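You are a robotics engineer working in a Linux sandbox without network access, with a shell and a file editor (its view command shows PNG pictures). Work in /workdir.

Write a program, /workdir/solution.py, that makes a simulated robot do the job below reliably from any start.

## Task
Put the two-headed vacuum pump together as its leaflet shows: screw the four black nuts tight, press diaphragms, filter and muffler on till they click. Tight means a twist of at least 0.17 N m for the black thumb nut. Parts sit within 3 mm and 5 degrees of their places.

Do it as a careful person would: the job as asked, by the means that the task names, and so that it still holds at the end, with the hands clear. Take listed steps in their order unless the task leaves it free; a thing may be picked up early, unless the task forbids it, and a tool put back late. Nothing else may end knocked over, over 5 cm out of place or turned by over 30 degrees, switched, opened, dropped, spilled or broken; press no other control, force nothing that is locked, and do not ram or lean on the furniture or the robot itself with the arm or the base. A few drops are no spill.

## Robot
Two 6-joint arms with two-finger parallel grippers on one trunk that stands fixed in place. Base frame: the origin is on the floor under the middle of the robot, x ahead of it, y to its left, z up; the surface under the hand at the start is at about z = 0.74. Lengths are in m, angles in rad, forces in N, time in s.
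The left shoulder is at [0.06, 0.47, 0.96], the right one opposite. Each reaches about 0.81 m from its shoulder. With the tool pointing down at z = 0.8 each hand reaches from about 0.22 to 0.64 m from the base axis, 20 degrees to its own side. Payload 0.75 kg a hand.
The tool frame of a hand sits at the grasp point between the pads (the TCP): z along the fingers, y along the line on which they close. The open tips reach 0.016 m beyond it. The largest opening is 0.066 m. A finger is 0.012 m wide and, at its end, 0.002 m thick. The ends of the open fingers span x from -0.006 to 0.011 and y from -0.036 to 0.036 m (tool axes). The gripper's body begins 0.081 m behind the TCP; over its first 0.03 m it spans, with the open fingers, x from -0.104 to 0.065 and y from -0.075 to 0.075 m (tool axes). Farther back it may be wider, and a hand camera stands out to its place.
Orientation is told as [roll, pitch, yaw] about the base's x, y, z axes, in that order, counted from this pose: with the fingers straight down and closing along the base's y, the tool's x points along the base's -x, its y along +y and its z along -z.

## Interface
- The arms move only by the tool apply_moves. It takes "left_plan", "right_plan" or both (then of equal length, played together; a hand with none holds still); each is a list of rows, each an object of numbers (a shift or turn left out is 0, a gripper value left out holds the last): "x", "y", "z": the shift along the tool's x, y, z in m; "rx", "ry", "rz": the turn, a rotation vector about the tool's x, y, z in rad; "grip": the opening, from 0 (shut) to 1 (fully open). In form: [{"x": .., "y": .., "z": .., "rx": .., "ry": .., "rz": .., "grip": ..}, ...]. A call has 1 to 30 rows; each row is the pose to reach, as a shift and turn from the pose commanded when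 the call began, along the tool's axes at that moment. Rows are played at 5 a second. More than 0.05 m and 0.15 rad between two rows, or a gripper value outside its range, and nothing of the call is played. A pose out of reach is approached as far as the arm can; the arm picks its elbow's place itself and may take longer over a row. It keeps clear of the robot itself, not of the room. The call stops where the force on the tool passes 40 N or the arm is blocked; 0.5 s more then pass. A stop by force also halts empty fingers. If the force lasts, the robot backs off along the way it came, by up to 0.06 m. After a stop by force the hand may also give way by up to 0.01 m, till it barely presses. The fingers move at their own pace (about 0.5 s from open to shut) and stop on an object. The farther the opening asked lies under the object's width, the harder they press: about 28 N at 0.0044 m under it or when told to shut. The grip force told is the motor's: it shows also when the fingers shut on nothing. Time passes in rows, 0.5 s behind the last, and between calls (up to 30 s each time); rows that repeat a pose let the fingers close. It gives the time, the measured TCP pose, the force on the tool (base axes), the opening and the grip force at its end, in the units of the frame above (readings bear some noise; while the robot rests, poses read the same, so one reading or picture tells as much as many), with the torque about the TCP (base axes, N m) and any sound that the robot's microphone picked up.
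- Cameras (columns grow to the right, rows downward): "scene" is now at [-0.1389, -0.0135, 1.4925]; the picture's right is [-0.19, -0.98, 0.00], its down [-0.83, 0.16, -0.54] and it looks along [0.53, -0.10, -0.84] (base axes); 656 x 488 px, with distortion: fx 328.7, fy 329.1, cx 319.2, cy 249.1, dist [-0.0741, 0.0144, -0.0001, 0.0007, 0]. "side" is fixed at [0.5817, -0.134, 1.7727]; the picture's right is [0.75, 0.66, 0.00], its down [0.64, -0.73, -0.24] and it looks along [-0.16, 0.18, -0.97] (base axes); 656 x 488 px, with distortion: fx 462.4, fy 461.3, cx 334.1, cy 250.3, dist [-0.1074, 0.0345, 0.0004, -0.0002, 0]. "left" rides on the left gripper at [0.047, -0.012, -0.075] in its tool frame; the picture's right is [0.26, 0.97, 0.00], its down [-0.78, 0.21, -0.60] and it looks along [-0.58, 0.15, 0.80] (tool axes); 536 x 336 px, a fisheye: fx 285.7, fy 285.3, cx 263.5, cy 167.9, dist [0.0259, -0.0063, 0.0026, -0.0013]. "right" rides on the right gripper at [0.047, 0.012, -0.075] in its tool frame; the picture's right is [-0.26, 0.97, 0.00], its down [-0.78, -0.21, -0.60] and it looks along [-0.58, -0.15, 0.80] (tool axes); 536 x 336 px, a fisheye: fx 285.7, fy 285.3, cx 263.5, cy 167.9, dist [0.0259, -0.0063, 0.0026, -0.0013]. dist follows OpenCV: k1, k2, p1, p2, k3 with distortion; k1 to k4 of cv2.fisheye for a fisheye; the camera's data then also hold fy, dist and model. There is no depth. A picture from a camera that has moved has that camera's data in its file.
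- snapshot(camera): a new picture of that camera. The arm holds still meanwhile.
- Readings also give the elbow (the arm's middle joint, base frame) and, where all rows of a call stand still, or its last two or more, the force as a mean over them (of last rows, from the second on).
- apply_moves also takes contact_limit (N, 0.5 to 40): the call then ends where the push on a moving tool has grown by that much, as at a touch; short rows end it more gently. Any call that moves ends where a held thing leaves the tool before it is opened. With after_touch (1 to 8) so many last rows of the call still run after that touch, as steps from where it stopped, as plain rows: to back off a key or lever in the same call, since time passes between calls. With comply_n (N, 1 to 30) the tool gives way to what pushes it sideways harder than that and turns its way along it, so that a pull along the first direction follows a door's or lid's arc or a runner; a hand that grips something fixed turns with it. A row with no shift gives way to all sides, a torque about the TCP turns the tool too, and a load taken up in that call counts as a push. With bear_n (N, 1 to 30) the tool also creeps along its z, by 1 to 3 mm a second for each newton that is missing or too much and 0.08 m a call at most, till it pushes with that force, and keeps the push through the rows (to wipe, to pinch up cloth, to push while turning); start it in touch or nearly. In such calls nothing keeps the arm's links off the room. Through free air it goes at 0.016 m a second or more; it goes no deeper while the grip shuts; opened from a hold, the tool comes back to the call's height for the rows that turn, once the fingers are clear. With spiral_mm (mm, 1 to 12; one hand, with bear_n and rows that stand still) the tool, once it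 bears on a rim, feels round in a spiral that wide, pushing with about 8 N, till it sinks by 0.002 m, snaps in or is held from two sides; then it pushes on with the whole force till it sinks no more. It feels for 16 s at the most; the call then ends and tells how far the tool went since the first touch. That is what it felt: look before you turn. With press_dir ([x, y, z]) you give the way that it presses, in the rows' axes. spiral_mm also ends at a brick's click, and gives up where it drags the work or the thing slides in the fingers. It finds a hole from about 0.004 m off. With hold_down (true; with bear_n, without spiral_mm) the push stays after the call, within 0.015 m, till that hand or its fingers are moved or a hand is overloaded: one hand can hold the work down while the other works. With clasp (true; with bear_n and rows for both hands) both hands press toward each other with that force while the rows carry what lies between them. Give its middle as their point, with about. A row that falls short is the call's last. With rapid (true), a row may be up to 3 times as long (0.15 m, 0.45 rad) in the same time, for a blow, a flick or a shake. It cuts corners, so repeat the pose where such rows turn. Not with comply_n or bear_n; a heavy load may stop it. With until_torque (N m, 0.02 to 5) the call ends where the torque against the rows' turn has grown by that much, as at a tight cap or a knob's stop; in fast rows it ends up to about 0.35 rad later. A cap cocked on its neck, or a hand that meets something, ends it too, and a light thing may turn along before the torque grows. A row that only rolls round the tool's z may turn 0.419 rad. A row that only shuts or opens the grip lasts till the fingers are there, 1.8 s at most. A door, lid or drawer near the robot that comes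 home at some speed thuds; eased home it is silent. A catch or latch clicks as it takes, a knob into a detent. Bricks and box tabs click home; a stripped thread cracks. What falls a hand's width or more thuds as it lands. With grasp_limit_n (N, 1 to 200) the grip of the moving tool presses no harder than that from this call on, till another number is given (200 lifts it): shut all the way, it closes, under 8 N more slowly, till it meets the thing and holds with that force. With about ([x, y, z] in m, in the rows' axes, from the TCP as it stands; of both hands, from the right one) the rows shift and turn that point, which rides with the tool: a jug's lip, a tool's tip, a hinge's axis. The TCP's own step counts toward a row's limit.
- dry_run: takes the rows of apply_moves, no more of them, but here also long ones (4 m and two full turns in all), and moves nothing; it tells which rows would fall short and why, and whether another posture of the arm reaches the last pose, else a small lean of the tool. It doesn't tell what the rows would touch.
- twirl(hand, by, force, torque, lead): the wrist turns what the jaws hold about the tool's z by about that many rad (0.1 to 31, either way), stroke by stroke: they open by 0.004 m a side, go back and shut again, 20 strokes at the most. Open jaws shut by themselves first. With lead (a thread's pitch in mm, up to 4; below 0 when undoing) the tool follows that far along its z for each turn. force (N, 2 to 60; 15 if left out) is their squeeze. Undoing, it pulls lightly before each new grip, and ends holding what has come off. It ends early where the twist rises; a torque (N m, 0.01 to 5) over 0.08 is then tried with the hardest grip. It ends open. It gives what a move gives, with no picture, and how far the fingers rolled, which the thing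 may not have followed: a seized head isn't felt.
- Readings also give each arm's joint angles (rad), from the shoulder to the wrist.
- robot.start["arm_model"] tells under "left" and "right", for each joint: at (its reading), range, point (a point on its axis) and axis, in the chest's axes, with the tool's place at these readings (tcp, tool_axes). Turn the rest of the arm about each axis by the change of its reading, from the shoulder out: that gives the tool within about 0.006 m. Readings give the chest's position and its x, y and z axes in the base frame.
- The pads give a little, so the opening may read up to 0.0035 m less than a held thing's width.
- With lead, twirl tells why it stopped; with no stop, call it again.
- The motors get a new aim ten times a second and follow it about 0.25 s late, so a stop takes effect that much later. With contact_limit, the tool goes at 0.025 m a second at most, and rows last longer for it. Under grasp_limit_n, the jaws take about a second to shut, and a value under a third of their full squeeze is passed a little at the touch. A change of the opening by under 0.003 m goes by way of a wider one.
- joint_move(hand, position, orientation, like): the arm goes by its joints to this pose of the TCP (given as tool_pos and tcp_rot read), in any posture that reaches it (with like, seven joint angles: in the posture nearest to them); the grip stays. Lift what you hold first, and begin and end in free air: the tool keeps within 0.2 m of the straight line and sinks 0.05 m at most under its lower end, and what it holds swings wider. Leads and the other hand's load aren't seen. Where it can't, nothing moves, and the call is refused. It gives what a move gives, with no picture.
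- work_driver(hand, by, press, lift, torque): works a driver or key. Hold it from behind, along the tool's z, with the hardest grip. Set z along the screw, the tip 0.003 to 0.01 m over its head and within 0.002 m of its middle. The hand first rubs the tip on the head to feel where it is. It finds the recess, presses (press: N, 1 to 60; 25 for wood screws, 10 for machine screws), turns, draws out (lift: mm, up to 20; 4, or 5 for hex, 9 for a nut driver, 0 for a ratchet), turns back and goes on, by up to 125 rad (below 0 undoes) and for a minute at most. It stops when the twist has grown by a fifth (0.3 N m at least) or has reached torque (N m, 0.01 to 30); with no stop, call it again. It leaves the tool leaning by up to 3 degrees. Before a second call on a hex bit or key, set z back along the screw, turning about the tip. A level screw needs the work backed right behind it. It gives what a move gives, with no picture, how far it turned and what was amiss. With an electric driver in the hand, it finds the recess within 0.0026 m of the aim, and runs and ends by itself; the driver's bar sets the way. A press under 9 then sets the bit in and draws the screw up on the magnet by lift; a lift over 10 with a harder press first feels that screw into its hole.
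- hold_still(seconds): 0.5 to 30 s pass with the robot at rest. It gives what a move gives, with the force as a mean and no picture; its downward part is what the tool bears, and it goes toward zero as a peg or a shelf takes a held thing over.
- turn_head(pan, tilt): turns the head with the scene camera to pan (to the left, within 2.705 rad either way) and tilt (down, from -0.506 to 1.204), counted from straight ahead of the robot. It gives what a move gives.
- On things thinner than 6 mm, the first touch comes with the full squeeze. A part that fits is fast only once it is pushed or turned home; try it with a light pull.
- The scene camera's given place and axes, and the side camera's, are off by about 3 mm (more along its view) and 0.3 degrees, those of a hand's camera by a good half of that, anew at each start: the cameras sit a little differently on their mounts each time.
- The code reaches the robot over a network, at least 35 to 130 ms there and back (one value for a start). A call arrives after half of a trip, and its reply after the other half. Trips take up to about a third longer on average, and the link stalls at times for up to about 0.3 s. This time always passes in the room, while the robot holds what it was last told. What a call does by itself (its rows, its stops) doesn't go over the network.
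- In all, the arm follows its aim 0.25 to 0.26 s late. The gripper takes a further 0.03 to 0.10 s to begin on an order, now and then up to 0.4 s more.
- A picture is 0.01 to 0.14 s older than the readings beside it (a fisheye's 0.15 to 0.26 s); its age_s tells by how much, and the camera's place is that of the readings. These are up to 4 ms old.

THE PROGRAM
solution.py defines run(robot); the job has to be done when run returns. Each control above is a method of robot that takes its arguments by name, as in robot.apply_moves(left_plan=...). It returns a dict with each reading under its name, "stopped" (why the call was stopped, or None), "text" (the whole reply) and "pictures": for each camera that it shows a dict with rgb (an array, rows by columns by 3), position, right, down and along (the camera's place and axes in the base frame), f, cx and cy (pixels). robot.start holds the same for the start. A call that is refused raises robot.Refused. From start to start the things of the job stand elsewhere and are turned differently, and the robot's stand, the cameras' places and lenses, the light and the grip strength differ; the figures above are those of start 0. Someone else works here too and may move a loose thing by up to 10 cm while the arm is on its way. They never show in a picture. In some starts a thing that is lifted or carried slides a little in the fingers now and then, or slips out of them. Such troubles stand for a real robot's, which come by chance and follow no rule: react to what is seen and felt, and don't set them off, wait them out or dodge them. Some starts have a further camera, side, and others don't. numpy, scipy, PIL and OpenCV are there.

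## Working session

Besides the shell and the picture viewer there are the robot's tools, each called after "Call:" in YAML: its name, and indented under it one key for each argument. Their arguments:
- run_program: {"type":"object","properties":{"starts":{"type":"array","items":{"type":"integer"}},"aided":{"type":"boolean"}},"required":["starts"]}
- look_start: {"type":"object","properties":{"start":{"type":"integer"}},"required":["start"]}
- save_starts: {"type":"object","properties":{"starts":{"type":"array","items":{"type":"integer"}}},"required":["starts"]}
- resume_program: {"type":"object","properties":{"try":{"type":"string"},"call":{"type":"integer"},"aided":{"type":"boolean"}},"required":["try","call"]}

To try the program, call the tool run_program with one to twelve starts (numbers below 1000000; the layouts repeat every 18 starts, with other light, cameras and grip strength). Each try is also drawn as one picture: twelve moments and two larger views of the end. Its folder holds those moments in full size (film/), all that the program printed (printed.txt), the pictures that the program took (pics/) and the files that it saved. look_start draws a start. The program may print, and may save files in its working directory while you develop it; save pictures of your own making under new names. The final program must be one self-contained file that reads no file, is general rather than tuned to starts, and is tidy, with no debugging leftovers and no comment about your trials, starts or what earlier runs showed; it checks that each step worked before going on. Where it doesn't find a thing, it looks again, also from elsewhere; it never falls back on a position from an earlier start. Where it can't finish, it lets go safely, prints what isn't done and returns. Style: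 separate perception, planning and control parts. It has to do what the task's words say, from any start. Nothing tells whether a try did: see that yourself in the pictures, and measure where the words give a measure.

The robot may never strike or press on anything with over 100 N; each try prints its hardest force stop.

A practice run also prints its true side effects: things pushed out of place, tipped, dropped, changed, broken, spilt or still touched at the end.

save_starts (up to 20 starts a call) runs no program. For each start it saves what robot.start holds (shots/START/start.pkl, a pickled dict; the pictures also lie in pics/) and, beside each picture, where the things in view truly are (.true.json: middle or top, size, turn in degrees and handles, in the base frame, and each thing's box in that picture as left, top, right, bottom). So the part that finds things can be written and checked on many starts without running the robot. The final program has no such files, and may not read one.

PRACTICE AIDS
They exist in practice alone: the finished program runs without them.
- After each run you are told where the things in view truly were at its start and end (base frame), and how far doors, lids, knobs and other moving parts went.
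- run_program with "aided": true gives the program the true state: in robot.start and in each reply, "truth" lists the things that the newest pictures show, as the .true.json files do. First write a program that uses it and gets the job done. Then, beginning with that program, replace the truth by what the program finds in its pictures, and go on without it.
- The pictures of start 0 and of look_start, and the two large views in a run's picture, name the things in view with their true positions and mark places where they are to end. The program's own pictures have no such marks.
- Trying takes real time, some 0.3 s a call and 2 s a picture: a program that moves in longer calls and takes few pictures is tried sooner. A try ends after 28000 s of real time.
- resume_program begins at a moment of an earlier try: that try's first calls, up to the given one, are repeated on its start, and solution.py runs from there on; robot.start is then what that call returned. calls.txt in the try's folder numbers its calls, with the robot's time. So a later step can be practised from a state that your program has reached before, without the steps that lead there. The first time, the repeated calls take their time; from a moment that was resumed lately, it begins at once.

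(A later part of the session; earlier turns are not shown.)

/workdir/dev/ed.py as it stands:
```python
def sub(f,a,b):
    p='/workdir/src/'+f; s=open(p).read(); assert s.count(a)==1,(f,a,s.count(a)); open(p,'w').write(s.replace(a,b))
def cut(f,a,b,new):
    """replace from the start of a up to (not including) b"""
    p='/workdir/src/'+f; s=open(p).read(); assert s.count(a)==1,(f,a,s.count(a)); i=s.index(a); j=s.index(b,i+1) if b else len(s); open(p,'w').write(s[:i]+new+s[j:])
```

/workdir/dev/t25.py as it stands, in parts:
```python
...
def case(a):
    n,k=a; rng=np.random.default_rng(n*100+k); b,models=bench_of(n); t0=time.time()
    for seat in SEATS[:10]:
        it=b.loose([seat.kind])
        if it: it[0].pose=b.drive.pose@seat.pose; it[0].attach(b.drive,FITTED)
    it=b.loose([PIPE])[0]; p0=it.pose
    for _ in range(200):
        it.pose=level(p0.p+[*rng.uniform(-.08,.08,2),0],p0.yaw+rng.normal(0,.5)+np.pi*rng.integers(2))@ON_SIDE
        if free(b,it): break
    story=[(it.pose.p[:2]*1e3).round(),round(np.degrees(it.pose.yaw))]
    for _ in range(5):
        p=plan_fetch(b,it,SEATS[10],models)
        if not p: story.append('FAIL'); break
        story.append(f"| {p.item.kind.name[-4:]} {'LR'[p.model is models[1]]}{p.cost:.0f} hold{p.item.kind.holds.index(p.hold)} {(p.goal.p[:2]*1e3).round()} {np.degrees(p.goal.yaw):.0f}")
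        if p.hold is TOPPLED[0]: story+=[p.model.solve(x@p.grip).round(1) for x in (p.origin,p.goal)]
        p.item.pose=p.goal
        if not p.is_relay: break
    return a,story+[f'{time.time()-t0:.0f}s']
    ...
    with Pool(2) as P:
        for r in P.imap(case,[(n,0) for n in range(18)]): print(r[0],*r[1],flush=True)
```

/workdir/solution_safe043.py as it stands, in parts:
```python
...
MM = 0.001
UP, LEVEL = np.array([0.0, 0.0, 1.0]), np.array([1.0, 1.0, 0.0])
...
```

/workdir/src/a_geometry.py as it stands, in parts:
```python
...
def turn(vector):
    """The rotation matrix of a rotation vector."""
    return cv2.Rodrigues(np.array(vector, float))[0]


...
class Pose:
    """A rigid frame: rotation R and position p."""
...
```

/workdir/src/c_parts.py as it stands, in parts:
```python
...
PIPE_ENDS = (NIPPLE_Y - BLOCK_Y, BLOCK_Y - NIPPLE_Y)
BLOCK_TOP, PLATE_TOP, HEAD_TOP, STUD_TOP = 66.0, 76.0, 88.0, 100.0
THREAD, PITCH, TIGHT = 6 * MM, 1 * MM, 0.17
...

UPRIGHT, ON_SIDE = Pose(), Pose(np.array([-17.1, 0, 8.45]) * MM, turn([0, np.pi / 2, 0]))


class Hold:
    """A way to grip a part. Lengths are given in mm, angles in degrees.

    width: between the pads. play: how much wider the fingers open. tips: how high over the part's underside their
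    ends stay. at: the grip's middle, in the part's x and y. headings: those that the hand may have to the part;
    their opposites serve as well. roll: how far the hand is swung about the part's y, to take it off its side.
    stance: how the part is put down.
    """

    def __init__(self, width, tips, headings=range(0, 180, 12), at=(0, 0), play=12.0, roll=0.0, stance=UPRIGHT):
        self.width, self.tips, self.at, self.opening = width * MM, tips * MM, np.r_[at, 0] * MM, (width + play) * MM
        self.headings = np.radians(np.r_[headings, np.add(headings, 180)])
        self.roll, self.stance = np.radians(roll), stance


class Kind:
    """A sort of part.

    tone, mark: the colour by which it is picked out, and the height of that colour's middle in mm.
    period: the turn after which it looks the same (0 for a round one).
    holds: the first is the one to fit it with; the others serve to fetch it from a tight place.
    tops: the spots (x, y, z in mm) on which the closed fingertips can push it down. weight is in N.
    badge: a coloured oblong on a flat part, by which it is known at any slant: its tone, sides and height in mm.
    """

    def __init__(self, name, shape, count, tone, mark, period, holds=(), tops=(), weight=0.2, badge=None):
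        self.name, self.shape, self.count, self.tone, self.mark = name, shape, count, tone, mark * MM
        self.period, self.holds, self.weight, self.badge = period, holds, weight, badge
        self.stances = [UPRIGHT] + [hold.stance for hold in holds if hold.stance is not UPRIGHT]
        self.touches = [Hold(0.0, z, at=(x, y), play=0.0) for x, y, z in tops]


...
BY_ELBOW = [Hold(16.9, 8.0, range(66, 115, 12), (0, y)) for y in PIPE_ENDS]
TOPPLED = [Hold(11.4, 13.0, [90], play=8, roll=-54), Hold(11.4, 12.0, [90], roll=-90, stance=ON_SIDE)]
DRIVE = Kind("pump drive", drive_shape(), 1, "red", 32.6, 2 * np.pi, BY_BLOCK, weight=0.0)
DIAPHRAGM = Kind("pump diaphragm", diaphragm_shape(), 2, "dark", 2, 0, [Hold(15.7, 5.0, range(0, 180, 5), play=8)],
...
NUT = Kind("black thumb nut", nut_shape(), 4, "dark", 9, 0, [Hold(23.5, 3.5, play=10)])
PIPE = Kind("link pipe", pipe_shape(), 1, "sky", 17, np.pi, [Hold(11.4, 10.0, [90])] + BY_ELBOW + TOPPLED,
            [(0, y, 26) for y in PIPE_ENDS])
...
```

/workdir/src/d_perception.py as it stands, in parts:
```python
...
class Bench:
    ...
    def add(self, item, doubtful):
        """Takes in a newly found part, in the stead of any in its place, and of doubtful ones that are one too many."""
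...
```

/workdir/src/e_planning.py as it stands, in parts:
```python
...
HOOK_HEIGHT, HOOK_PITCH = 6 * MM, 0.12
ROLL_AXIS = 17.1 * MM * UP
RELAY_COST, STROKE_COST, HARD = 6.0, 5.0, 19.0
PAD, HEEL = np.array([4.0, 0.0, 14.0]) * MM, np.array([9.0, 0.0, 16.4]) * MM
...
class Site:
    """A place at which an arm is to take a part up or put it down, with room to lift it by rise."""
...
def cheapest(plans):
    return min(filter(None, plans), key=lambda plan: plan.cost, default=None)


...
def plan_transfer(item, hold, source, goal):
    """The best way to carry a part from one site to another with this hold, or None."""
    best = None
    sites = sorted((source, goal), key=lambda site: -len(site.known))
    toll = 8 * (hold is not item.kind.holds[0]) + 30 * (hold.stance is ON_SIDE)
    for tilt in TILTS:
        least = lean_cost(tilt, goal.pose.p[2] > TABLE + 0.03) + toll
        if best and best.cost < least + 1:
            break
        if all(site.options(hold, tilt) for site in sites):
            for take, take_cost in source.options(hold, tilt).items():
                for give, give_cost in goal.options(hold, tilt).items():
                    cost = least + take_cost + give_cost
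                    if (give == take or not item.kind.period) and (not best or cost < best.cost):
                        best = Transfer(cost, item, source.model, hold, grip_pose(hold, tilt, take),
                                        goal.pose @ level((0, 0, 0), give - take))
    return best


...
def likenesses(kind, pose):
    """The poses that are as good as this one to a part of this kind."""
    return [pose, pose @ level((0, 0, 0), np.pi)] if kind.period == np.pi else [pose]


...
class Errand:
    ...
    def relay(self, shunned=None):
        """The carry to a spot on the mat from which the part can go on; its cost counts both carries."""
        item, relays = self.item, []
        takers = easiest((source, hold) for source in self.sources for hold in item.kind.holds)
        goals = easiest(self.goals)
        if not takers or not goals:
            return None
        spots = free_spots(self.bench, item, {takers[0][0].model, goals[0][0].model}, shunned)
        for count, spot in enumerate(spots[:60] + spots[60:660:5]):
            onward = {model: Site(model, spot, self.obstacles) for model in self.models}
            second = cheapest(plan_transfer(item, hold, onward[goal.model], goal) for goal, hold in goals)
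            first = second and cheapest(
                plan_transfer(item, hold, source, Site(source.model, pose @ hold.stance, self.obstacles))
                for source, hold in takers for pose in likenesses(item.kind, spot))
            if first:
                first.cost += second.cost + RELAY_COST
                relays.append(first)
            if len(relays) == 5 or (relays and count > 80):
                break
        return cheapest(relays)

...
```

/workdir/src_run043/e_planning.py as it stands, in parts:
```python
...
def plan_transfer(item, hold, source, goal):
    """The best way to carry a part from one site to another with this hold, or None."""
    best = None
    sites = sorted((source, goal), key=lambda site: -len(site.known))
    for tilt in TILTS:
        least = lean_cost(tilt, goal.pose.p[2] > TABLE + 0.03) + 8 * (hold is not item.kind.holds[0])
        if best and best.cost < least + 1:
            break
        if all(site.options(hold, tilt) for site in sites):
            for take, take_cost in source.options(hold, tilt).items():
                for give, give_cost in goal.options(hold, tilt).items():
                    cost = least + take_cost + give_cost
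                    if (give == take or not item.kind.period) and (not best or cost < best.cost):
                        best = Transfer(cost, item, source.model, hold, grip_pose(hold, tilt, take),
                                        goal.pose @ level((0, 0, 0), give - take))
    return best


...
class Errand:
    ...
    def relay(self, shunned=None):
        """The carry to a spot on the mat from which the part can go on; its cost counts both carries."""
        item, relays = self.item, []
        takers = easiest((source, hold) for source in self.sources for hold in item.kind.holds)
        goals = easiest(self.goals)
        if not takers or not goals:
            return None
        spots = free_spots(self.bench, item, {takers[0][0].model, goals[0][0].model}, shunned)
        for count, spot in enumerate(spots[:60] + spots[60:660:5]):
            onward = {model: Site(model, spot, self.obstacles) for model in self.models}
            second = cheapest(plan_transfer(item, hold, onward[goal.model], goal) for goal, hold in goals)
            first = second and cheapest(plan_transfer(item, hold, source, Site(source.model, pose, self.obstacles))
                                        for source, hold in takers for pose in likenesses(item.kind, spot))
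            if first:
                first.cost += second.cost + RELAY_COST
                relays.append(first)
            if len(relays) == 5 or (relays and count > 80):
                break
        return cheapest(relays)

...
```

```bash
cd /workdir; export OMP_NUM_THREADS=1 OPENBLAS_NUM_THREADS=1; python3 - <<'E'
import sys; sys.path.insert(0,'dev')
from ed import *
cut('c_parts.py','UPRIGHT, ON_SIDE = ','class Kind:','''class Hold:
    """A way to grip a part. Lengths are given in mm, angles in degrees.

    width: between the pads. play: how much wider the fingers open. tips: how high over the part's underside their
    ends stay. at: the grip's middle, in the part's x and y. headings: those that the hand may have to the part;
    their opposites serve as well. roll: how far the hand is swung round the pipe's tube, to take it off its side.
    """

    def __init__(self, width, tips, headings=range(0, 180, 12), at=(0, 0), play=12.0, roll=0.0):
        self.width, self.tips, self.at, self.opening = width * MM, tips * MM, np.r_[at, 0] * MM, (width + play) * MM
        self.headings, self.roll = np.radians(np.r_[headings, np.add(headings, 180)]), np.radians(roll)


''')
sub('c_parts.py','''        self.stances = [UPRIGHT] + [hold.stance for hold in holds if hold.stance is not UPRIGHT]
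''','''        self.stances = [Pose(), ON_SIDE] if any(hold.roll for hold in holds) else [Pose()]
''')
sub('c_parts.py','''TOPPLED = [Hold(11.4, 13.0, [90], play=8, roll=-54), Hold(11.4, 12.0, [90], roll=-90, stance=ON_SIDE)]
''','''RIGHTING = Hold(11.4, 13.0, [90], play=8, roll=-54)
''')
sub('c_parts.py','''[90])] + BY_ELBOW + TOPPLED,''','''[90]), *BY_ELBOW, RIGHTING],''')
sub('c_parts.py','''BLOCK_TOP, PLATE_TOP''','''TUBE = 17.1 * MM * UP
ON_SIDE = Pose([-TUBE[2], 0, 8.45 * MM], turn([0, np.pi / 2, 0]))  # the pipe's pose when it has toppled
BLOCK_TOP, PLATE_TOP''')
sub('e_planning.py','''ROLL_AXIS = 17.1 * MM * UP
''','')
sub('e_planning.py','ROLL_AXIS','TUBE')
sub('e_planning.py','''    toll = 8 * (hold is not item.kind.holds[0]) + 30 * (hold.stance is ON_SIDE)
''','')
sub('e_planning.py',''' + 0.03) + toll
''',''' + 0.03) + 8 * (hold is not item.kind.holds[0])
''')
sub('e_planning.py','''            first = second and cheapest(
                plan_transfer(item, hold, source, Site(source.model, pose @ hold.stance, self.obstacles))
                for source, hold in takers for pose in likenesses(item.kind, spot))''','''            first = second and cheapest(plan_transfer(item, hold, source, Site(source.model, pose, self.obstacles))
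                                        for source, hold in takers for pose in likenesses(item.kind, spot))''')
E
sed -i 's/TOPPLED\[0\]/RIGHTING/; s/for n in range(18)\]/for n in range(18) for _ in [0]]+[(n,1) for n in range(18)]/' dev/t25.py; timeout 560 python3 dev/t25.py
```

```text
(0, 0) [380.  37.] 174 | pipe L27 hold3 [415. -80.] 0 [ 1.2  0.8  1.5 -0.9  0.9 -3. ] [ 1.2  1.1  1.  -1.2  0.9  0.3] | pipe R8 hold0 [540. -25.] 0 13s
(1, 0) [380.   1.] -124 | pipe R37 hold3 [400.   0.] 0 [ 0.8  0.7  1.7  1.3  0.4 -3. ] [ 1.3  1.1  1.  -1.   1.3 -2.9] | pipe R8 hold0 [540. -25.] 0 16s
(2, 0) [460.  22.] -177 | pipe L24 hold3 [325.   0.] -155 [ 1.   0.9  1.4 -0.9  0.6  0.1] [ 0.7  1.1  1.   0.9  1.4 -0.7] | pipe R8 hold0 [540. -25.] 180 12s
(3, 0) [433.   5.] -169 | pipe L24 hold3 [325.   0.] -155 [ 1.1  0.9  1.3 -0.8  0.8  0.2] [ 0.7  1.1  1.   0.9  1.4 -0.7] | pipe R8 hold0 [540. -25.] 180 12s
(4, 0) [364. -13.] 69 | pipe L30 hold3 [325.  40.] -130 [ 0.8  0.8  1.6  1.1  0.5 -0.4] [0.7 1.  1.2 0.9 1.4 2.6] | pipe R9 hold0 [540. -25.] 180 13s
(5, 0) [415.  21.] -17 | rive L6 hold0 [540. -65.] 0 FAIL 2s
(6, 0) [401. -94.] 162 | pipe L28 hold3 [415. -80.] 0 [ 1.2  1.2  0.8 -0.7  1.   2.8] [ 1.2  1.1  1.  -1.2  0.9  0.3] | pipe R8 hold0 [540. -25.] 0 7s
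(7, 0) [347. -61.] -6 | rive L2 hold0 [540.  15.] 0 FAIL 46s
(8, 0) [ 383. -138.] -176 | pipe R32 hold3 [400.   0.] 0 [ 1.1  0.6  1.9 -1.1  0.7 -2.7] [ 1.2  0.9  1.5 -1.4  0.8  0.7] | pipe R8 hold0 [540. -25.] 0 21s
(9, 0) [328. -85.] -142 | rive L2 hold0 [540.  15.] 0 FAIL 5s
(10, 0) [423. -88.] 28 | rive L2 hold0 [540.  15.] 0 FAIL 2s
(11, 0) [348. -59.] 17 | rive L2 hold0 [540.  15.] 0 FAIL 56s
(12, 0) [398. -66.] 12 | rive L2 hold0 [540.  15.] 0 FAIL 2s
(13, 0) [403.   2.] -105 | pipe R30 hold3 [415. -80.] 0 [ 0.8  0.8  1.6  1.   0.5 -3. ] [ 1.2  0.8  1.6 -1.3  1.  -2.5] | pipe R8 hold0 [540. -25.] 0 9s
(14, 0) [438.  45.] -179 | pipe R28 hold3 [415. -80.] 0 [ 1.1  1.   1.1 -0.8  0.7 -0. ] [ 1.2  0.8  1.6 -1.3  1.  -2.5] | pipe R8 hold0 [540. -25.] 0 11s
(15, 0) [336. -98.] 62 | pipe L29 hold3 [325. -40.] -130 [ 0.9  1.   1.1  0.8  0.7 -0. ] [0.8 1.1 0.9 1.  1.3 2.8] | pipe R9 hold0 [540. -25.] 180 18s
(16, 0) [419.  61.] -146 | pipe L24 hold3 [325.   0.] -155 [ 1.1  0.9  1.3 -0.8  1.   0.5] [ 0.7  1.1  1.   0.9  1.4 -0.7] | pipe R8 hold0 [540. -25.] 180 21s
(17, 0) [356.  25.] -5 | rive L6 hold0 [540. -65.] 0 FAIL 46s
(0, 1) [462.  57.] -171 | pipe L24 hold3 [325.   0.] -155 [ 1.   0.8  1.5 -0.9  0.7  0.3] [ 0.7  1.1  1.   0.9  1.4 -0.7] | pipe R8 hold0 [540. -25.] 180 11s
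(1, 1) [382.  48.] -125 | pipe L24 hold3 [325.   0.] -155 [ 1.2  1.1  0.9 -0.6  1.4  0.7] [ 0.7  1.1  1.   0.9  1.4 -0.7] | pipe R8 hold0 [540. -25.] 180 15s
(2, 1) [465.   1.] -171 | pipe L24 hold3 [325.   0.] -155 [ 1.1  1.   1.2 -0.8  0.8  0.1] [ 0.7  1.1  1.   0.9  1.4 -0.7] | pipe R8 hold0 [540. -25.] 180 12s
(3, 1) [360. -45.] -41 | pipe R28 hold3 [ 370. -200.] 180 [ 0.7  0.9  1.4  0.8  1.  -0.6] [0.6 1.2 0.9 0.3 2.  2. ] | pipe R9 hold0 [540. -25.] 180 19s
(4, 1) [329.   2.] 21 | pipe L29 hold3 [325.  20.] -130 [ 0.8  1.   1.   0.7  1.3 -0.6] [0.7 1.  1.2 1.  1.3 2.6] | pipe R9 hold0 [540. -25.] 180 17s
(5, 1) [390. -27.] -170 | pipe L24 hold3 [325.   0.] -155 [ 1.2  1.   1.2 -0.8  0.9  0.3] [ 0.7  1.1  1.   0.9  1.4 -0.7] | pipe R8 hold0 [540. -25.] 180 10s
(6, 1) [411.  48.] 13 | rive L6 hold0 [540. -65.] 0 | pipe L34 hold3 [325.  40.] -130 [ 0.6  1.2  0.7  0.7  1.5 -0.8] [0.7 1.1 1.1 0.9 1.5 2.6] | pipe R5 hold0 [540. -65.] 180 44s
(7, 1) [454.  50.] -4 | rive L6 hold0 [540. -65.] 0 FAIL 1s
(8, 1) [ 314. -107.] 53 | pipe L29 hold3 [400.   0.] 0 [ 1.   1.   1.1  0.7  0.8 -0.1] [ 1.2  0.9  1.5 -1.4  0.8  0.7] | pipe R8 hold0 [540. -25.] 0 19s
(9, 1) [413.  44.] 9 | rive L3 hold0 [540. -35.] 0 FAIL 39s
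(10, 1) [ 469. -111.] 171 | pipe R28 hold3 [415. -80.] 0 [ 0.9  0.7  1.7 -1.1  0.5  0.4] [ 1.2  0.8  1.6 -1.3  1.  -2.5] | pipe R8 hold0 [540. -25.] 0 7s
(11, 1) [422. -12.] 140 | pipe L27 hold3 [415. -80.] 0 [ 1.   0.8  1.5 -0.9  0.4  2.8] [ 1.2  1.1  1.  -1.2  0.9  0.3] | pipe R8 hold0 [540. -25.] 0 9s
(12, 1) [451. -88.] -179 | pipe L25 hold3 [325.   0.] -155 [ 1.1  1.2  0.8 -0.6  0.8 -0.1] [ 0.7  1.1  1.1  1.   1.3 -0.7] | pipe R8 hold0 [540. -25.] 180 13s
(13, 1) [350.  43.] -14 | rive L6 hold0 [540. -65.] 0 FAIL 64s
(14, 1) [ 394. -109.] -21 | pipe R32 hold3 [ 340. -240.] 180 [ 0.5  0.9  1.3  0.7  1.2 -0.9] [0.6 1.  1.2 0.2 1.9 2. ] | pipe R10 hold0 [540. -25.] 180 20s
(15, 1) [378.  60.] -180 | pipe R30 hold3 [400. -20.] 0 [ 1.2  1.   1.2 -0.8  0.8  0.1] [ 1.2  1.   1.3 -1.2  1.1 -2.7] | pipe R8 hold0 [540. -25.] 0 18s
(16, 1) [402.  -0.] 149 | pipe L26 hold3 [415. -80.] 0 [ 1.1  0.8  1.6 -1.   0.5  3. ] [ 1.2  1.1  1.  -1.2  0.9  0.3] | pipe R8 hold0 [540. -25.] 0 12s
(17, 1) [408. -52.] 24 | rive L2 hold0 [540.  15.] 0 FAIL 3s
```

```bash
cd /workdir; ls; cmp solution.py solution_safe043.py && echo same; wc -l src/*.py; awk 'length>120' src/*.py | head; diff -r src src_run043 | wc -l
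```

```text
dev
pics
runs
shots
solution.py
solution_safe027.py
solution_safe043.py
src
src_old1
src_old2
src_old3
src_old4
src_old5
src_old6
src_old7
src_old8
src_run040
src_run042
src_run043
start0
same
   145 src/a_geometry.py
   135 src/b_shapes.py
   134 src/c_parts.py
   589 src/d_perception.py
   542 src/e_planning.py
   239 src/f_control.py
   249 src/g_handling.py
   282 src/h_job.py
  2315 total
180
```

```bash
cd /workdir; cat src/a_geometry.py src/b_shapes.py src/c_parts.py
```

```text
"""Assembles the two-headed vacuum pump in the order of its leaflet.

The parts are found by fitting their shapes to the pictures. Every fine move is
measured in the hand's own camera, since the arm's readings are too coarse for it.
"""
from itertools import combinations_with_replacement

import cv2
import numpy as np
from scipy.spatial.transform import Rotation


class Trouble(Exception):
    """A step did not work."""


# ======================================================================
# Geometry
# ======================================================================

MM = 0.001
UP, LEVEL = np.array([0.0, 0.0, 1.0]), np.array([1.0, 1.0, 0.0])
TOOL_DOWN = np.diag([-1.0, 1.0, -1.0])


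def turn(vector):
    """The rotation matrix of a rotation vector."""
    return cv2.Rodrigues(np.array(vector, float))[0]


def turn_vector(matrix):
    return Rotation.from_matrix(matrix).as_rotvec()


def about_z(angle):
    return turn([0.0, 0.0, angle])


def unit(v):
    v = np.asarray(v, float)
    return v / np.maximum(np.linalg.norm(v, axis=-1, keepdims=True), 1e-12)


def wrap(angle, period=2 * np.pi):
    return (angle + period / 2) % period - period / 2


class Pose:
    """A rigid frame: rotation R and position p."""

    def __init__(self, p=(0, 0, 0), R=None):
        self.p = np.array(p, float)
        self.R = np.eye(3) if R is None else np.array(R, float)

    def __matmul__(self, other):
        return Pose(self.p + self.R @ other.p, self.R @ other.R)

    def __call__(self, points):
        return np.asarray(points, float) @ self.R.T + self.p

    @property
    def inv(self):
        return Pose(-self.R.T @ self.p, self.R.T)

    @property
    def yaw(self):
        return np.arctan2(self.R[1, 0] - self.R[0, 1], self.R[0, 0] + self.R[1, 1])

    @property
    def lean(self):
        return np.arccos(np.clip(self.R[2, 2], -1, 1))

    def shifted(self, shift):
        return Pose(self.p + shift, self.R)

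    def moved(self, step):
        """Shifted by step[:3] and turned about its origin by step[3:], in the parent's axes."""
        return Pose(self.p + step[:3], turn(step[3:]) @ self.R)

    def step_to(self, other):
        return np.r_[other.p - self.p, turn_vector(other.R @ self.R.T)]

    def swung(self, centre, vector):
        R = turn(vector)
        return Pose(centre + R @ (self.p - centre), R @ self.R)


def level(p, yaw=0.0):
    return Pose(p, about_z(yaw))


def leaning(p, heading, tilt):
    """A tool at p that points down, and by tilt towards heading."""
    return Pose(p, about_z(heading) @ turn([0, -tilt, 0]) @ TOOL_DOWN)


def span(a, b):
    """How far two poses are apart, with the turn counted as a length."""
    step = a.step_to(b)
    return np.linalg.norm(step[:3]) + 0.15 * np.linalg.norm(step[3:])


def orthonormal(matrix):
    u, _, v = np.linalg.svd(matrix)
    return u @ v


class Lens:
    """Maps points in a camera's axes to pixels and back."""

    def __init__(self, picture):
        self.focal = np.array([picture["f"], picture.get("fy", picture["f"])])
        self.centre = np.array([picture["cx"], picture["cy"]])
        self.dist = np.array(picture.get("dist", np.zeros(5)), float)
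        self.fisheye = picture.get("model") == "fisheye"
        self.matrix = np.array([[self.focal[0], 0, self.centre[0]], [0, self.focal[1], self.centre[1]], [0, 0, 1]])

    def project(self, points):
        """The pixels at which these points show."""
        xy, z, k = points[..., :2], points[..., 2:], self.dist
        if self.fisheye:
            r = np.maximum(np.linalg.norm(xy, axis=-1, keepdims=True), 1e-9)
            a = np.minimum(np.arctan2(r, z), 1.5)
            s = a * a
            flat = xy / r * a * (1 + s * (k[0] + s * (k[1] + s * (k[2] + s * k[3]))))
        else:
            flat = np.clip(xy / np.maximum(z, 1e-6), -2, 2)
            x, y = flat[..., :1], flat[..., 1:]
            s = x * x + y * y
            skew = np.concatenate([2 * k[2] * x * y + k[3] * (s + 2 * x * x),
                                   2 * k[3] * x * y + k[2] * (s + 2 * y * y)], -1)
            flat = flat * (1 + s * (k[0] + s * (k[1] + s * k[4]))) + skew
        return flat * self.focal + self.centre

    def rays(self, pixels):
        """The unit rays through these pixels."""
        pixels = np.asarray(pixels, float)
        undo = cv2.fisheye.undistortPoints if self.fisheye else cv2.undistortPoints
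        flat = undo(np.ascontiguousarray(pixels).reshape(-1, 1, 2), self.matrix, self.dist).reshape(pixels.shape)
        return unit(np.concatenate([flat, np.ones_like(flat[..., :1])], -1))


def camera_pose(picture):
    return Pose(picture["position"], orthonormal(np.column_stack([picture[k] for k in ("right", "down", "along")])))


# ======================================================================
# Shapes: the parts as boxes and cylinders
# ======================================================================

PAINT = {name: np.array(rgb, float) for name, rgb in dict(
    mat=(112, 162, 134), white=(240, 235, 225), red=(195, 55, 50), blue=(62, 98, 195), black=(58, 56, 56),
    metal=(175, 172, 170), brass=(165, 130, 50), sky=(70, 165, 235), orange=(220, 90, 60), hole=(28, 28, 28),
    grey=(100, 100, 102), steel=(150, 148, 146)).items()}
METAL_SIDE = np.array([80.0, 108.0, 98.0])
SIDE_SHADE = 0.6
THIN = 0.2


class Solid:
    """A box, or a cylinder along one axis. Sizes are given in mm. Marks are very thin solids."""

    def __init__(self, low, high, paint, axis=None, edges=True):
        low, high = np.array(low, float) * MM, np.array(high, float) * MM
        self.centre, self.half = (low + high) / 2, (high - low) / 2
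        self.paint, self.axis, self.edges = paint, axis, edges
        self.order = [0, 1, 2] if axis is None else [(axis + 1) % 3, (axis + 2) % 3, axis]

    def outline(self, eye, spacing):
        """Points on the edges that may show from eye, and their tangents."""
        h = self.half[self.order]
        flat = h < THIN * MM

        def along(length):
            n = int(np.clip(length / spacing, 3, 60))
            return (np.arange(n) + 0.5) / n

        points, tangents = [], []
        if self.axis is None:
            for a in np.flatnonzero(~flat):
                b, c = (a + 1) % 3, (a + 2) % 3
                for sb in ((0,) if flat[b] else (-1, 1)):
                    for sc in ((0,) if flat[c] else (-1, 1)):
                        s = along(2 * h[a])
                        line = np.zeros((len(s), 3))
                        line[:, a], line[:, b], line[:, c] = (2 * s - 1) * h[a], sb * h[b], sc * h[c]
                        points.append(line)
                        tangents.append(np.tile(np.eye(3)[a], (len(s), 1)))
        else:
            a = 2 * np.pi * along(max(2 * np.pi * h[0], 10 * spacing))
            for end in ((0,) if flat[2] else (-1, 1)):
                points.append(np.column_stack([h[0] * np.cos(a), h[0] * np.sin(a), 0 * a + end * h[2]]))
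                tangents.append(np.column_stack([-np.sin(a), np.cos(a), 0 * a]))
            e = (eye - self.centre)[self.order]
            if not flat[2] and np.hypot(e[0], e[1]) > h[0] * 1.01:
                s = along(2 * h[2])
                for side in (-1, 1):
                    a = np.arctan2(e[1], e[0]) + side * np.arccos(h[0] / np.hypot(e[0], e[1]))
                    points.append(np.column_stack([0 * s + h[0] * np.cos(a), 0 * s + h[0] * np.sin(a),
                                                   (2 * s - 1) * h[2]]))
                    tangents.append(np.tile(UP, (len(s), 1)))
        back = np.argsort(self.order)
        return np.vstack(points)[:, back] + self.centre, np.vstack(tangents)[:, back]

    def pierce(self, eye, rays):
        """Where the rays enter and leave, and the axis of the face they enter (3 for a curved one)."""
        o, h = (eye - self.centre)[self.order], self.half[self.order]
        d = rays[:, self.order]
        d = np.where(np.abs(d) < 1e-9, 1e-9, d)
        mid, half = -o / d, h / np.abs(d)
        enter, leave = mid - half, mid + half
        if self.axis is None:
            return enter.max(1), leave.min(1), enter.argmax(1)
        a = d[:, 0] ** 2 + d[:, 1] ** 2
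        b = (d[:, 0] * o[0] + d[:, 1] * o[1]) / a
        square = b * b - (o[0] ** 2 + o[1] ** 2 - h[0] ** 2) / a
        root = np.sqrt(np.maximum(square, 0))
        out = np.where(square > 0, np.minimum(root - b, leave[:, 2]), -np.inf)
        return np.maximum(-b - root, enter[:, 2]), out, np.where(enter[:, 2] > -b - root, self.axis, 3)

    def distance(self, points):
        """The signed distance of points from the surface."""
        h = self.half[self.order]
        d = (points - self.centre)[..., self.order]
        if self.axis is None:
            d = np.abs(d) - h
        else:
            d = np.stack([np.hypot(d[..., 0], d[..., 1]) - h[0], np.abs(d[..., 2]) - h[2]], -1)
        return np.linalg.norm(np.maximum(d, 0), axis=-1) + np.minimum(d.max(-1), 0)

    def colours(self):
        """The colour expected on the faces across x, y and z, and on a curved one."""
        top = PAINT[self.paint]
        side = METAL_SIDE if self.paint == "metal" else top * SIDE_SHADE
        return np.array([side, side, top, top * 0.85 if self.axis != 2 or self.paint == "steel" else side])


def box(x, y, z, paint, edges=True):
    return Solid((x[0], y[0], z[0]), (x[1], y[1], z[1]), paint, None, edges)


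def post(x, y, radius, z, paint, edges=True):
    return Solid((x - radius, y - radius, z[0]), (x + radius, y + radius, z[1]), paint, 2, edges)


def disc(x, y, radius, z, paint):
    return post(x, y, radius, (z, z + THIN / 2), paint)


def roller(y, z, radius, paint):
    return Solid((-radius, y[0], z - radius), (radius, y[1], z + radius), paint, 1)


class Shape:
    """A rigid set of solids. Its origin is the middle of its underside."""

    def __init__(self, solids):
        self.solids = list(solids)
        self.low = np.min([s.centre - s.half for s in self.solids], 0)
        self.high = np.max([s.centre + s.half for s in self.solids], 0)
        self.middle = (self.low + self.high) / 2
        self.radius = np.linalg.norm(self.high - self.low) / 2
        self.colours = np.array([s.colours() for s in self.solids])

    def outline(self, eye, spacing):
        pieces = [s.outline(eye, spacing) for s in self.solids if s.edges]
        return np.vstack([p for p, _ in pieces]), np.vstack([t for _, t in pieces])

    def cast(self, eye, rays, chord=0.0):
        """For each unit ray: the distance to the first hit (inf for none), the solid and the face."""
        depth, which, face = np.full(len(rays), np.inf), np.full(len(rays), -1), np.zeros(len(rays), int)
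        for i, solid in enumerate(self.solids):
            enter, leave, side = solid.pierce(eye, rays)
            hit = (leave - enter > chord) & (enter > 0) & (enter < depth)
            depth[hit], which[hit], face[hit] = enter[hit], i, side[hit]
        return depth, which, face

    def distance(self, points):
        return np.min([s.distance(points) for s in self.solids if s.half.min() > THIN * MM], 0)


# ======================================================================
# The parts of the pump and where they belong (mm; x ahead, y to the left)
# ======================================================================

TABLE = 0.74
BLOCK_Y, STUD_X, NIPPLE_Y = 70.2, 40.0, 16.1
PIPE_ENDS = (NIPPLE_Y - BLOCK_Y, BLOCK_Y - NIPPLE_Y)
TUBE = 17.1 * MM * UP
ON_SIDE = Pose([-TUBE[2], 0, 8.45 * MM], turn([0, np.pi / 2, 0]))  # the pipe's pose when it has toppled
BLOCK_TOP, PLATE_TOP, HEAD_TOP, STUD_TOP = 66.0, 76.0, 88.0, 100.0
THREAD, PITCH, TIGHT = 6 * MM, 1 * MM, 0.17


def drive_shape():
    solids = [box((-53.9, 53.9), (-105.2, 105.2), (0, 5.9), "black"), roller((-42.2, 42.2), 36.3, 27.8, "black")]
    for y, label in ((BLOCK_Y, "blue"), (-BLOCK_Y, "red")):
        solids += [box((-49.9, 49.9), (y - 28, y + 28), (5.9, 64.9), "metal"), disc(0, y, 22.9, 64.9, "steel"),
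                   box((-50.0, -49.9), (y - 23.2, y + 23.2), (14.4, 50.9), label), disc(0, y, 3.9, 67.7, "steel")]
        solids += [post(x, y, 2.9, (64.9, 98.4), "steel") for x in (-STUD_X, STUD_X)]
    return Shape(solids)


def plate_shape():
    return Shape([box((-50.1, 50.1), (-28.1, 28.1), (0, 9.6), "white"), disc(0, 0, 9.5, 9.6, "hole")]
                 + [disc(x, 0, 3.45, 9.6, "hole") for x in (-STUD_X, STUD_X)]
                 + [box((-11.8, 11.8), y, (9.6, 9.7), "orange") for y in ((14.2, 21.8), (-21.8, -14.2))])


def head_shape(paint, y):
    """y is the place of the brass nipple; the steel one stands opposite."""
    return Shape([box((-50, 50), (-28, 28), (0, 11.4), paint), post(0, y, 7.7, (11.4, 14.2), "brass"),
                  post(0, y, 4.8, (14.2, 23.4), "brass"), disc(0, y, 2.8, 25.0, "hole"),
                  post(0, -y, 3.0, (11.4, 19.0), "steel", False), disc(0, -y, 1.75, 19.9, "hole")]
                 + [disc(x, 0, 3.7, 11.4, "hole") for x in (-STUD_X, STUD_X)])


def pipe_shape():
    return Shape([roller(PIPE_ENDS, 17.1, 5.7, "sky")] + [post(0, y, 8.45, (0, 22.4), "grey") for y in PIPE_ENDS]
                 + [disc(0, y, 6.0, 25.6, "grey") for y in PIPE_ENDS])


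def diaphragm_shape():
    return Shape([post(0, 0, 21.9, (0, 3.5), "black"), post(0, 0, 7.85, (3.5, 13.2), "black"),
                  disc(0, 0, 7.85, 13.2, "grey")])


def nut_shape():
    return Shape([post(0, 0, 8.0, (0, 5.3), "black", False), post(0, 0, 11.9, (5.3, 14.4), "black"),
                  disc(0, 0, 3.15, 14.4, "hole")])


def filter_shape():
    return Shape([post(0, 0, 11.8, (0, 11.4), "blue"), post(0, 0, 11.4, (11.4, 35.8), "brass"),
                  post(0, 0, 11.9, (35.8, 38.5), "blue")])


class Hold:
    """A way to grip a part. Lengths are given in mm, angles in degrees.

    width: between the pads. play: how much wider the fingers open. tips: how high over the part's underside their
    ends stay. at: the grip's middle, in the part's x and y. headings: those that the hand may have to the part;
    their opposites serve as well. roll: how far the hand is swung round the pipe's tube, to take it off its side.
    """

    def __init__(self, width, tips, headings=range(0, 180, 12), at=(0, 0), play=12.0, roll=0.0):
        self.width, self.tips, self.at, self.opening = width * MM, tips * MM, np.r_[at, 0] * MM, (width + play) * MM
        self.headings, self.roll = np.radians(np.r_[headings, np.add(headings, 180)]), np.radians(roll)


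class Kind:
    """A sort of part.

    tone, mark: the colour by which it is picked out, and the height of that colour's middle in mm.
    period: the turn after which it looks the same (0 for a round one).
    holds: the first is the one to fit it with; the others serve to fetch it from a tight place.
    tops: the spots (x, y, z in mm) on which the closed fingertips can push it down. weight is in N.
    badge: a coloured oblong on a flat part, by which it is known at any slant: its tone, sides and height in mm.
    """

    def __init__(self, name, shape, count, tone, mark, period, holds=(), tops=(), weight=0.2, badge=None):
        self.name, self.shape, self.count, self.tone, self.mark = name, shape, count, tone, mark * MM
        self.period, self.holds, self.weight, self.badge = period, holds, weight, badge
        self.stances = [Pose(), ON_SIDE] if any(hold.roll for hold in holds) else [Pose()]
        self.touches = [Hold(0.0, z, at=(x, y), play=0.0) for x, y, z in tops]


ACROSS = Hold(56, 2.0, [0], play=10)
BY_RIM = [Hold(21, 3.0, [0], (0, y), 10) for y in (17.5, -17.5)]
BY_BLOCK = [Hold(56, 53.0, [0], (-36, y), 10) for y in (BLOCK_Y, -BLOCK_Y)]
BY_ELBOW = [Hold(16.9, 8.0, range(66, 115, 12), (0, y)) for y in PIPE_ENDS]
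RIGHTING = Hold(11.4, 13.0, [90], play=8, roll=-54)
DRIVE = Kind("pump drive", drive_shape(), 1, "red", 32.6, 2 * np.pi, BY_BLOCK, weight=0.0)
DIAPHRAGM = Kind("pump diaphragm", diaphragm_shape(), 2, "dark", 2, 0, [Hold(15.7, 5.0, range(0, 180, 5), play=8)],
                 [(0, 0, 13.5)])
PLATE = Kind("valve plate", plate_shape(), 2, "light", 9, np.pi, [ACROSS] + BY_RIM, [(25, 0, 10), (-25, 0, 10)], 0.8,
             ("red", 23.6, 43.6, 9.6))
BLUE_HEAD = Kind("blue pump head", head_shape("blue", NIPPLE_Y), 1, "blue", 7, 2 * np.pi,
                 [ACROSS, Hold(9.6, 15.5, at=(0, NIPPLE_Y))], [(25, 0, 12), (-25, 0, 12)], 1.3, ("blue", 104, 60, 6))
RED_HEAD = Kind("red pump head", head_shape("red", -NIPPLE_Y), 1, "red", 7, 2 * np.pi,
                [ACROSS, Hold(9.6, 15.5, at=(0, -NIPPLE_Y))], [(25, 0, 12), (-25, 0, 12)], 1.3, ("red", 104, 60, 6))
NUT = Kind("black thumb nut", nut_shape(), 4, "dark", 9, 0, [Hold(23.5, 3.5, play=10)])
PIPE = Kind("link pipe", pipe_shape(), 1, "sky", 17, np.pi, [Hold(11.4, 10.0, [90]), *BY_ELBOW, RIGHTING],
            [(0, y, 26) for y in PIPE_ENDS])
FILTER = Kind("inlet filter", filter_shape(), 1, "blue", 38, 0, [Hold(23.0, 20.0)], [(0, 0, 39)])
MUFFLER = Kind("exhaust muffler", Shape([post(0, 0, 10.1, (0, 29.7), "red")]), 1, "red", 15, 0, [Hold(20.3, 13.0)],
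               [(0, 0, 30)])
PARTS = (PLATE, BLUE_HEAD, RED_HEAD, PIPE, DIAPHRAGM, FILTER, MUFFLER, NUT)


class Seat:
    """A part's place on the drive. Lengths are given in mm.

    mouth: the height at which it first meets what guides it. way: whether it is laid, pushed, clicked or screwed on.
    """

    def __init__(self, name, kind, at, mouth, way="laid"):
        self.name, self.kind, self.way = name, kind, way
        self.pose, self.mouth = Pose(np.array(at) * MM), (mouth - at[2]) * MM


SEATS = (Seat("left diaphragm", DIAPHRAGM, (0, BLOCK_Y, 61.5), 68, "clicked"),
         Seat("right diaphragm", DIAPHRAGM, (0, -BLOCK_Y, 61.5), 68, "clicked"),
         Seat("right valve plate", PLATE, (0, -BLOCK_Y, BLOCK_TOP), STUD_TOP),
         Seat("left valve plate", PLATE, (0, BLOCK_Y, BLOCK_TOP), STUD_TOP),
         Seat("red head", RED_HEAD, (0, -BLOCK_Y, PLATE_TOP), STUD_TOP),
         Seat("blue head", BLUE_HEAD, (0, BLOCK_Y, PLATE_TOP), STUD_TOP),
         Seat("far left nut", NUT, (STUD_X, BLOCK_Y, HEAD_TOP), STUD_TOP, "screwed"),
         Seat("near left nut", NUT, (-STUD_X, BLOCK_Y, HEAD_TOP), STUD_TOP, "screwed"),
         Seat("far right nut", NUT, (STUD_X, -BLOCK_Y, HEAD_TOP), STUD_TOP, "screwed"),
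         Seat("near right nut", NUT, (-STUD_X, -BLOCK_Y, HEAD_TOP), STUD_TOP, "screwed"),
         Seat("link pipe", PIPE, (0, 0, HEAD_TOP), 96, "pushed"),
         Seat("inlet filter", FILTER, (0, BLOCK_Y + NIPPLE_Y, 90.2), 101, "clicked"),
         Seat("exhaust muffler", MUFFLER, (0, -BLOCK_Y - NIPPLE_Y, 90.2), 101, "clicked"))
```

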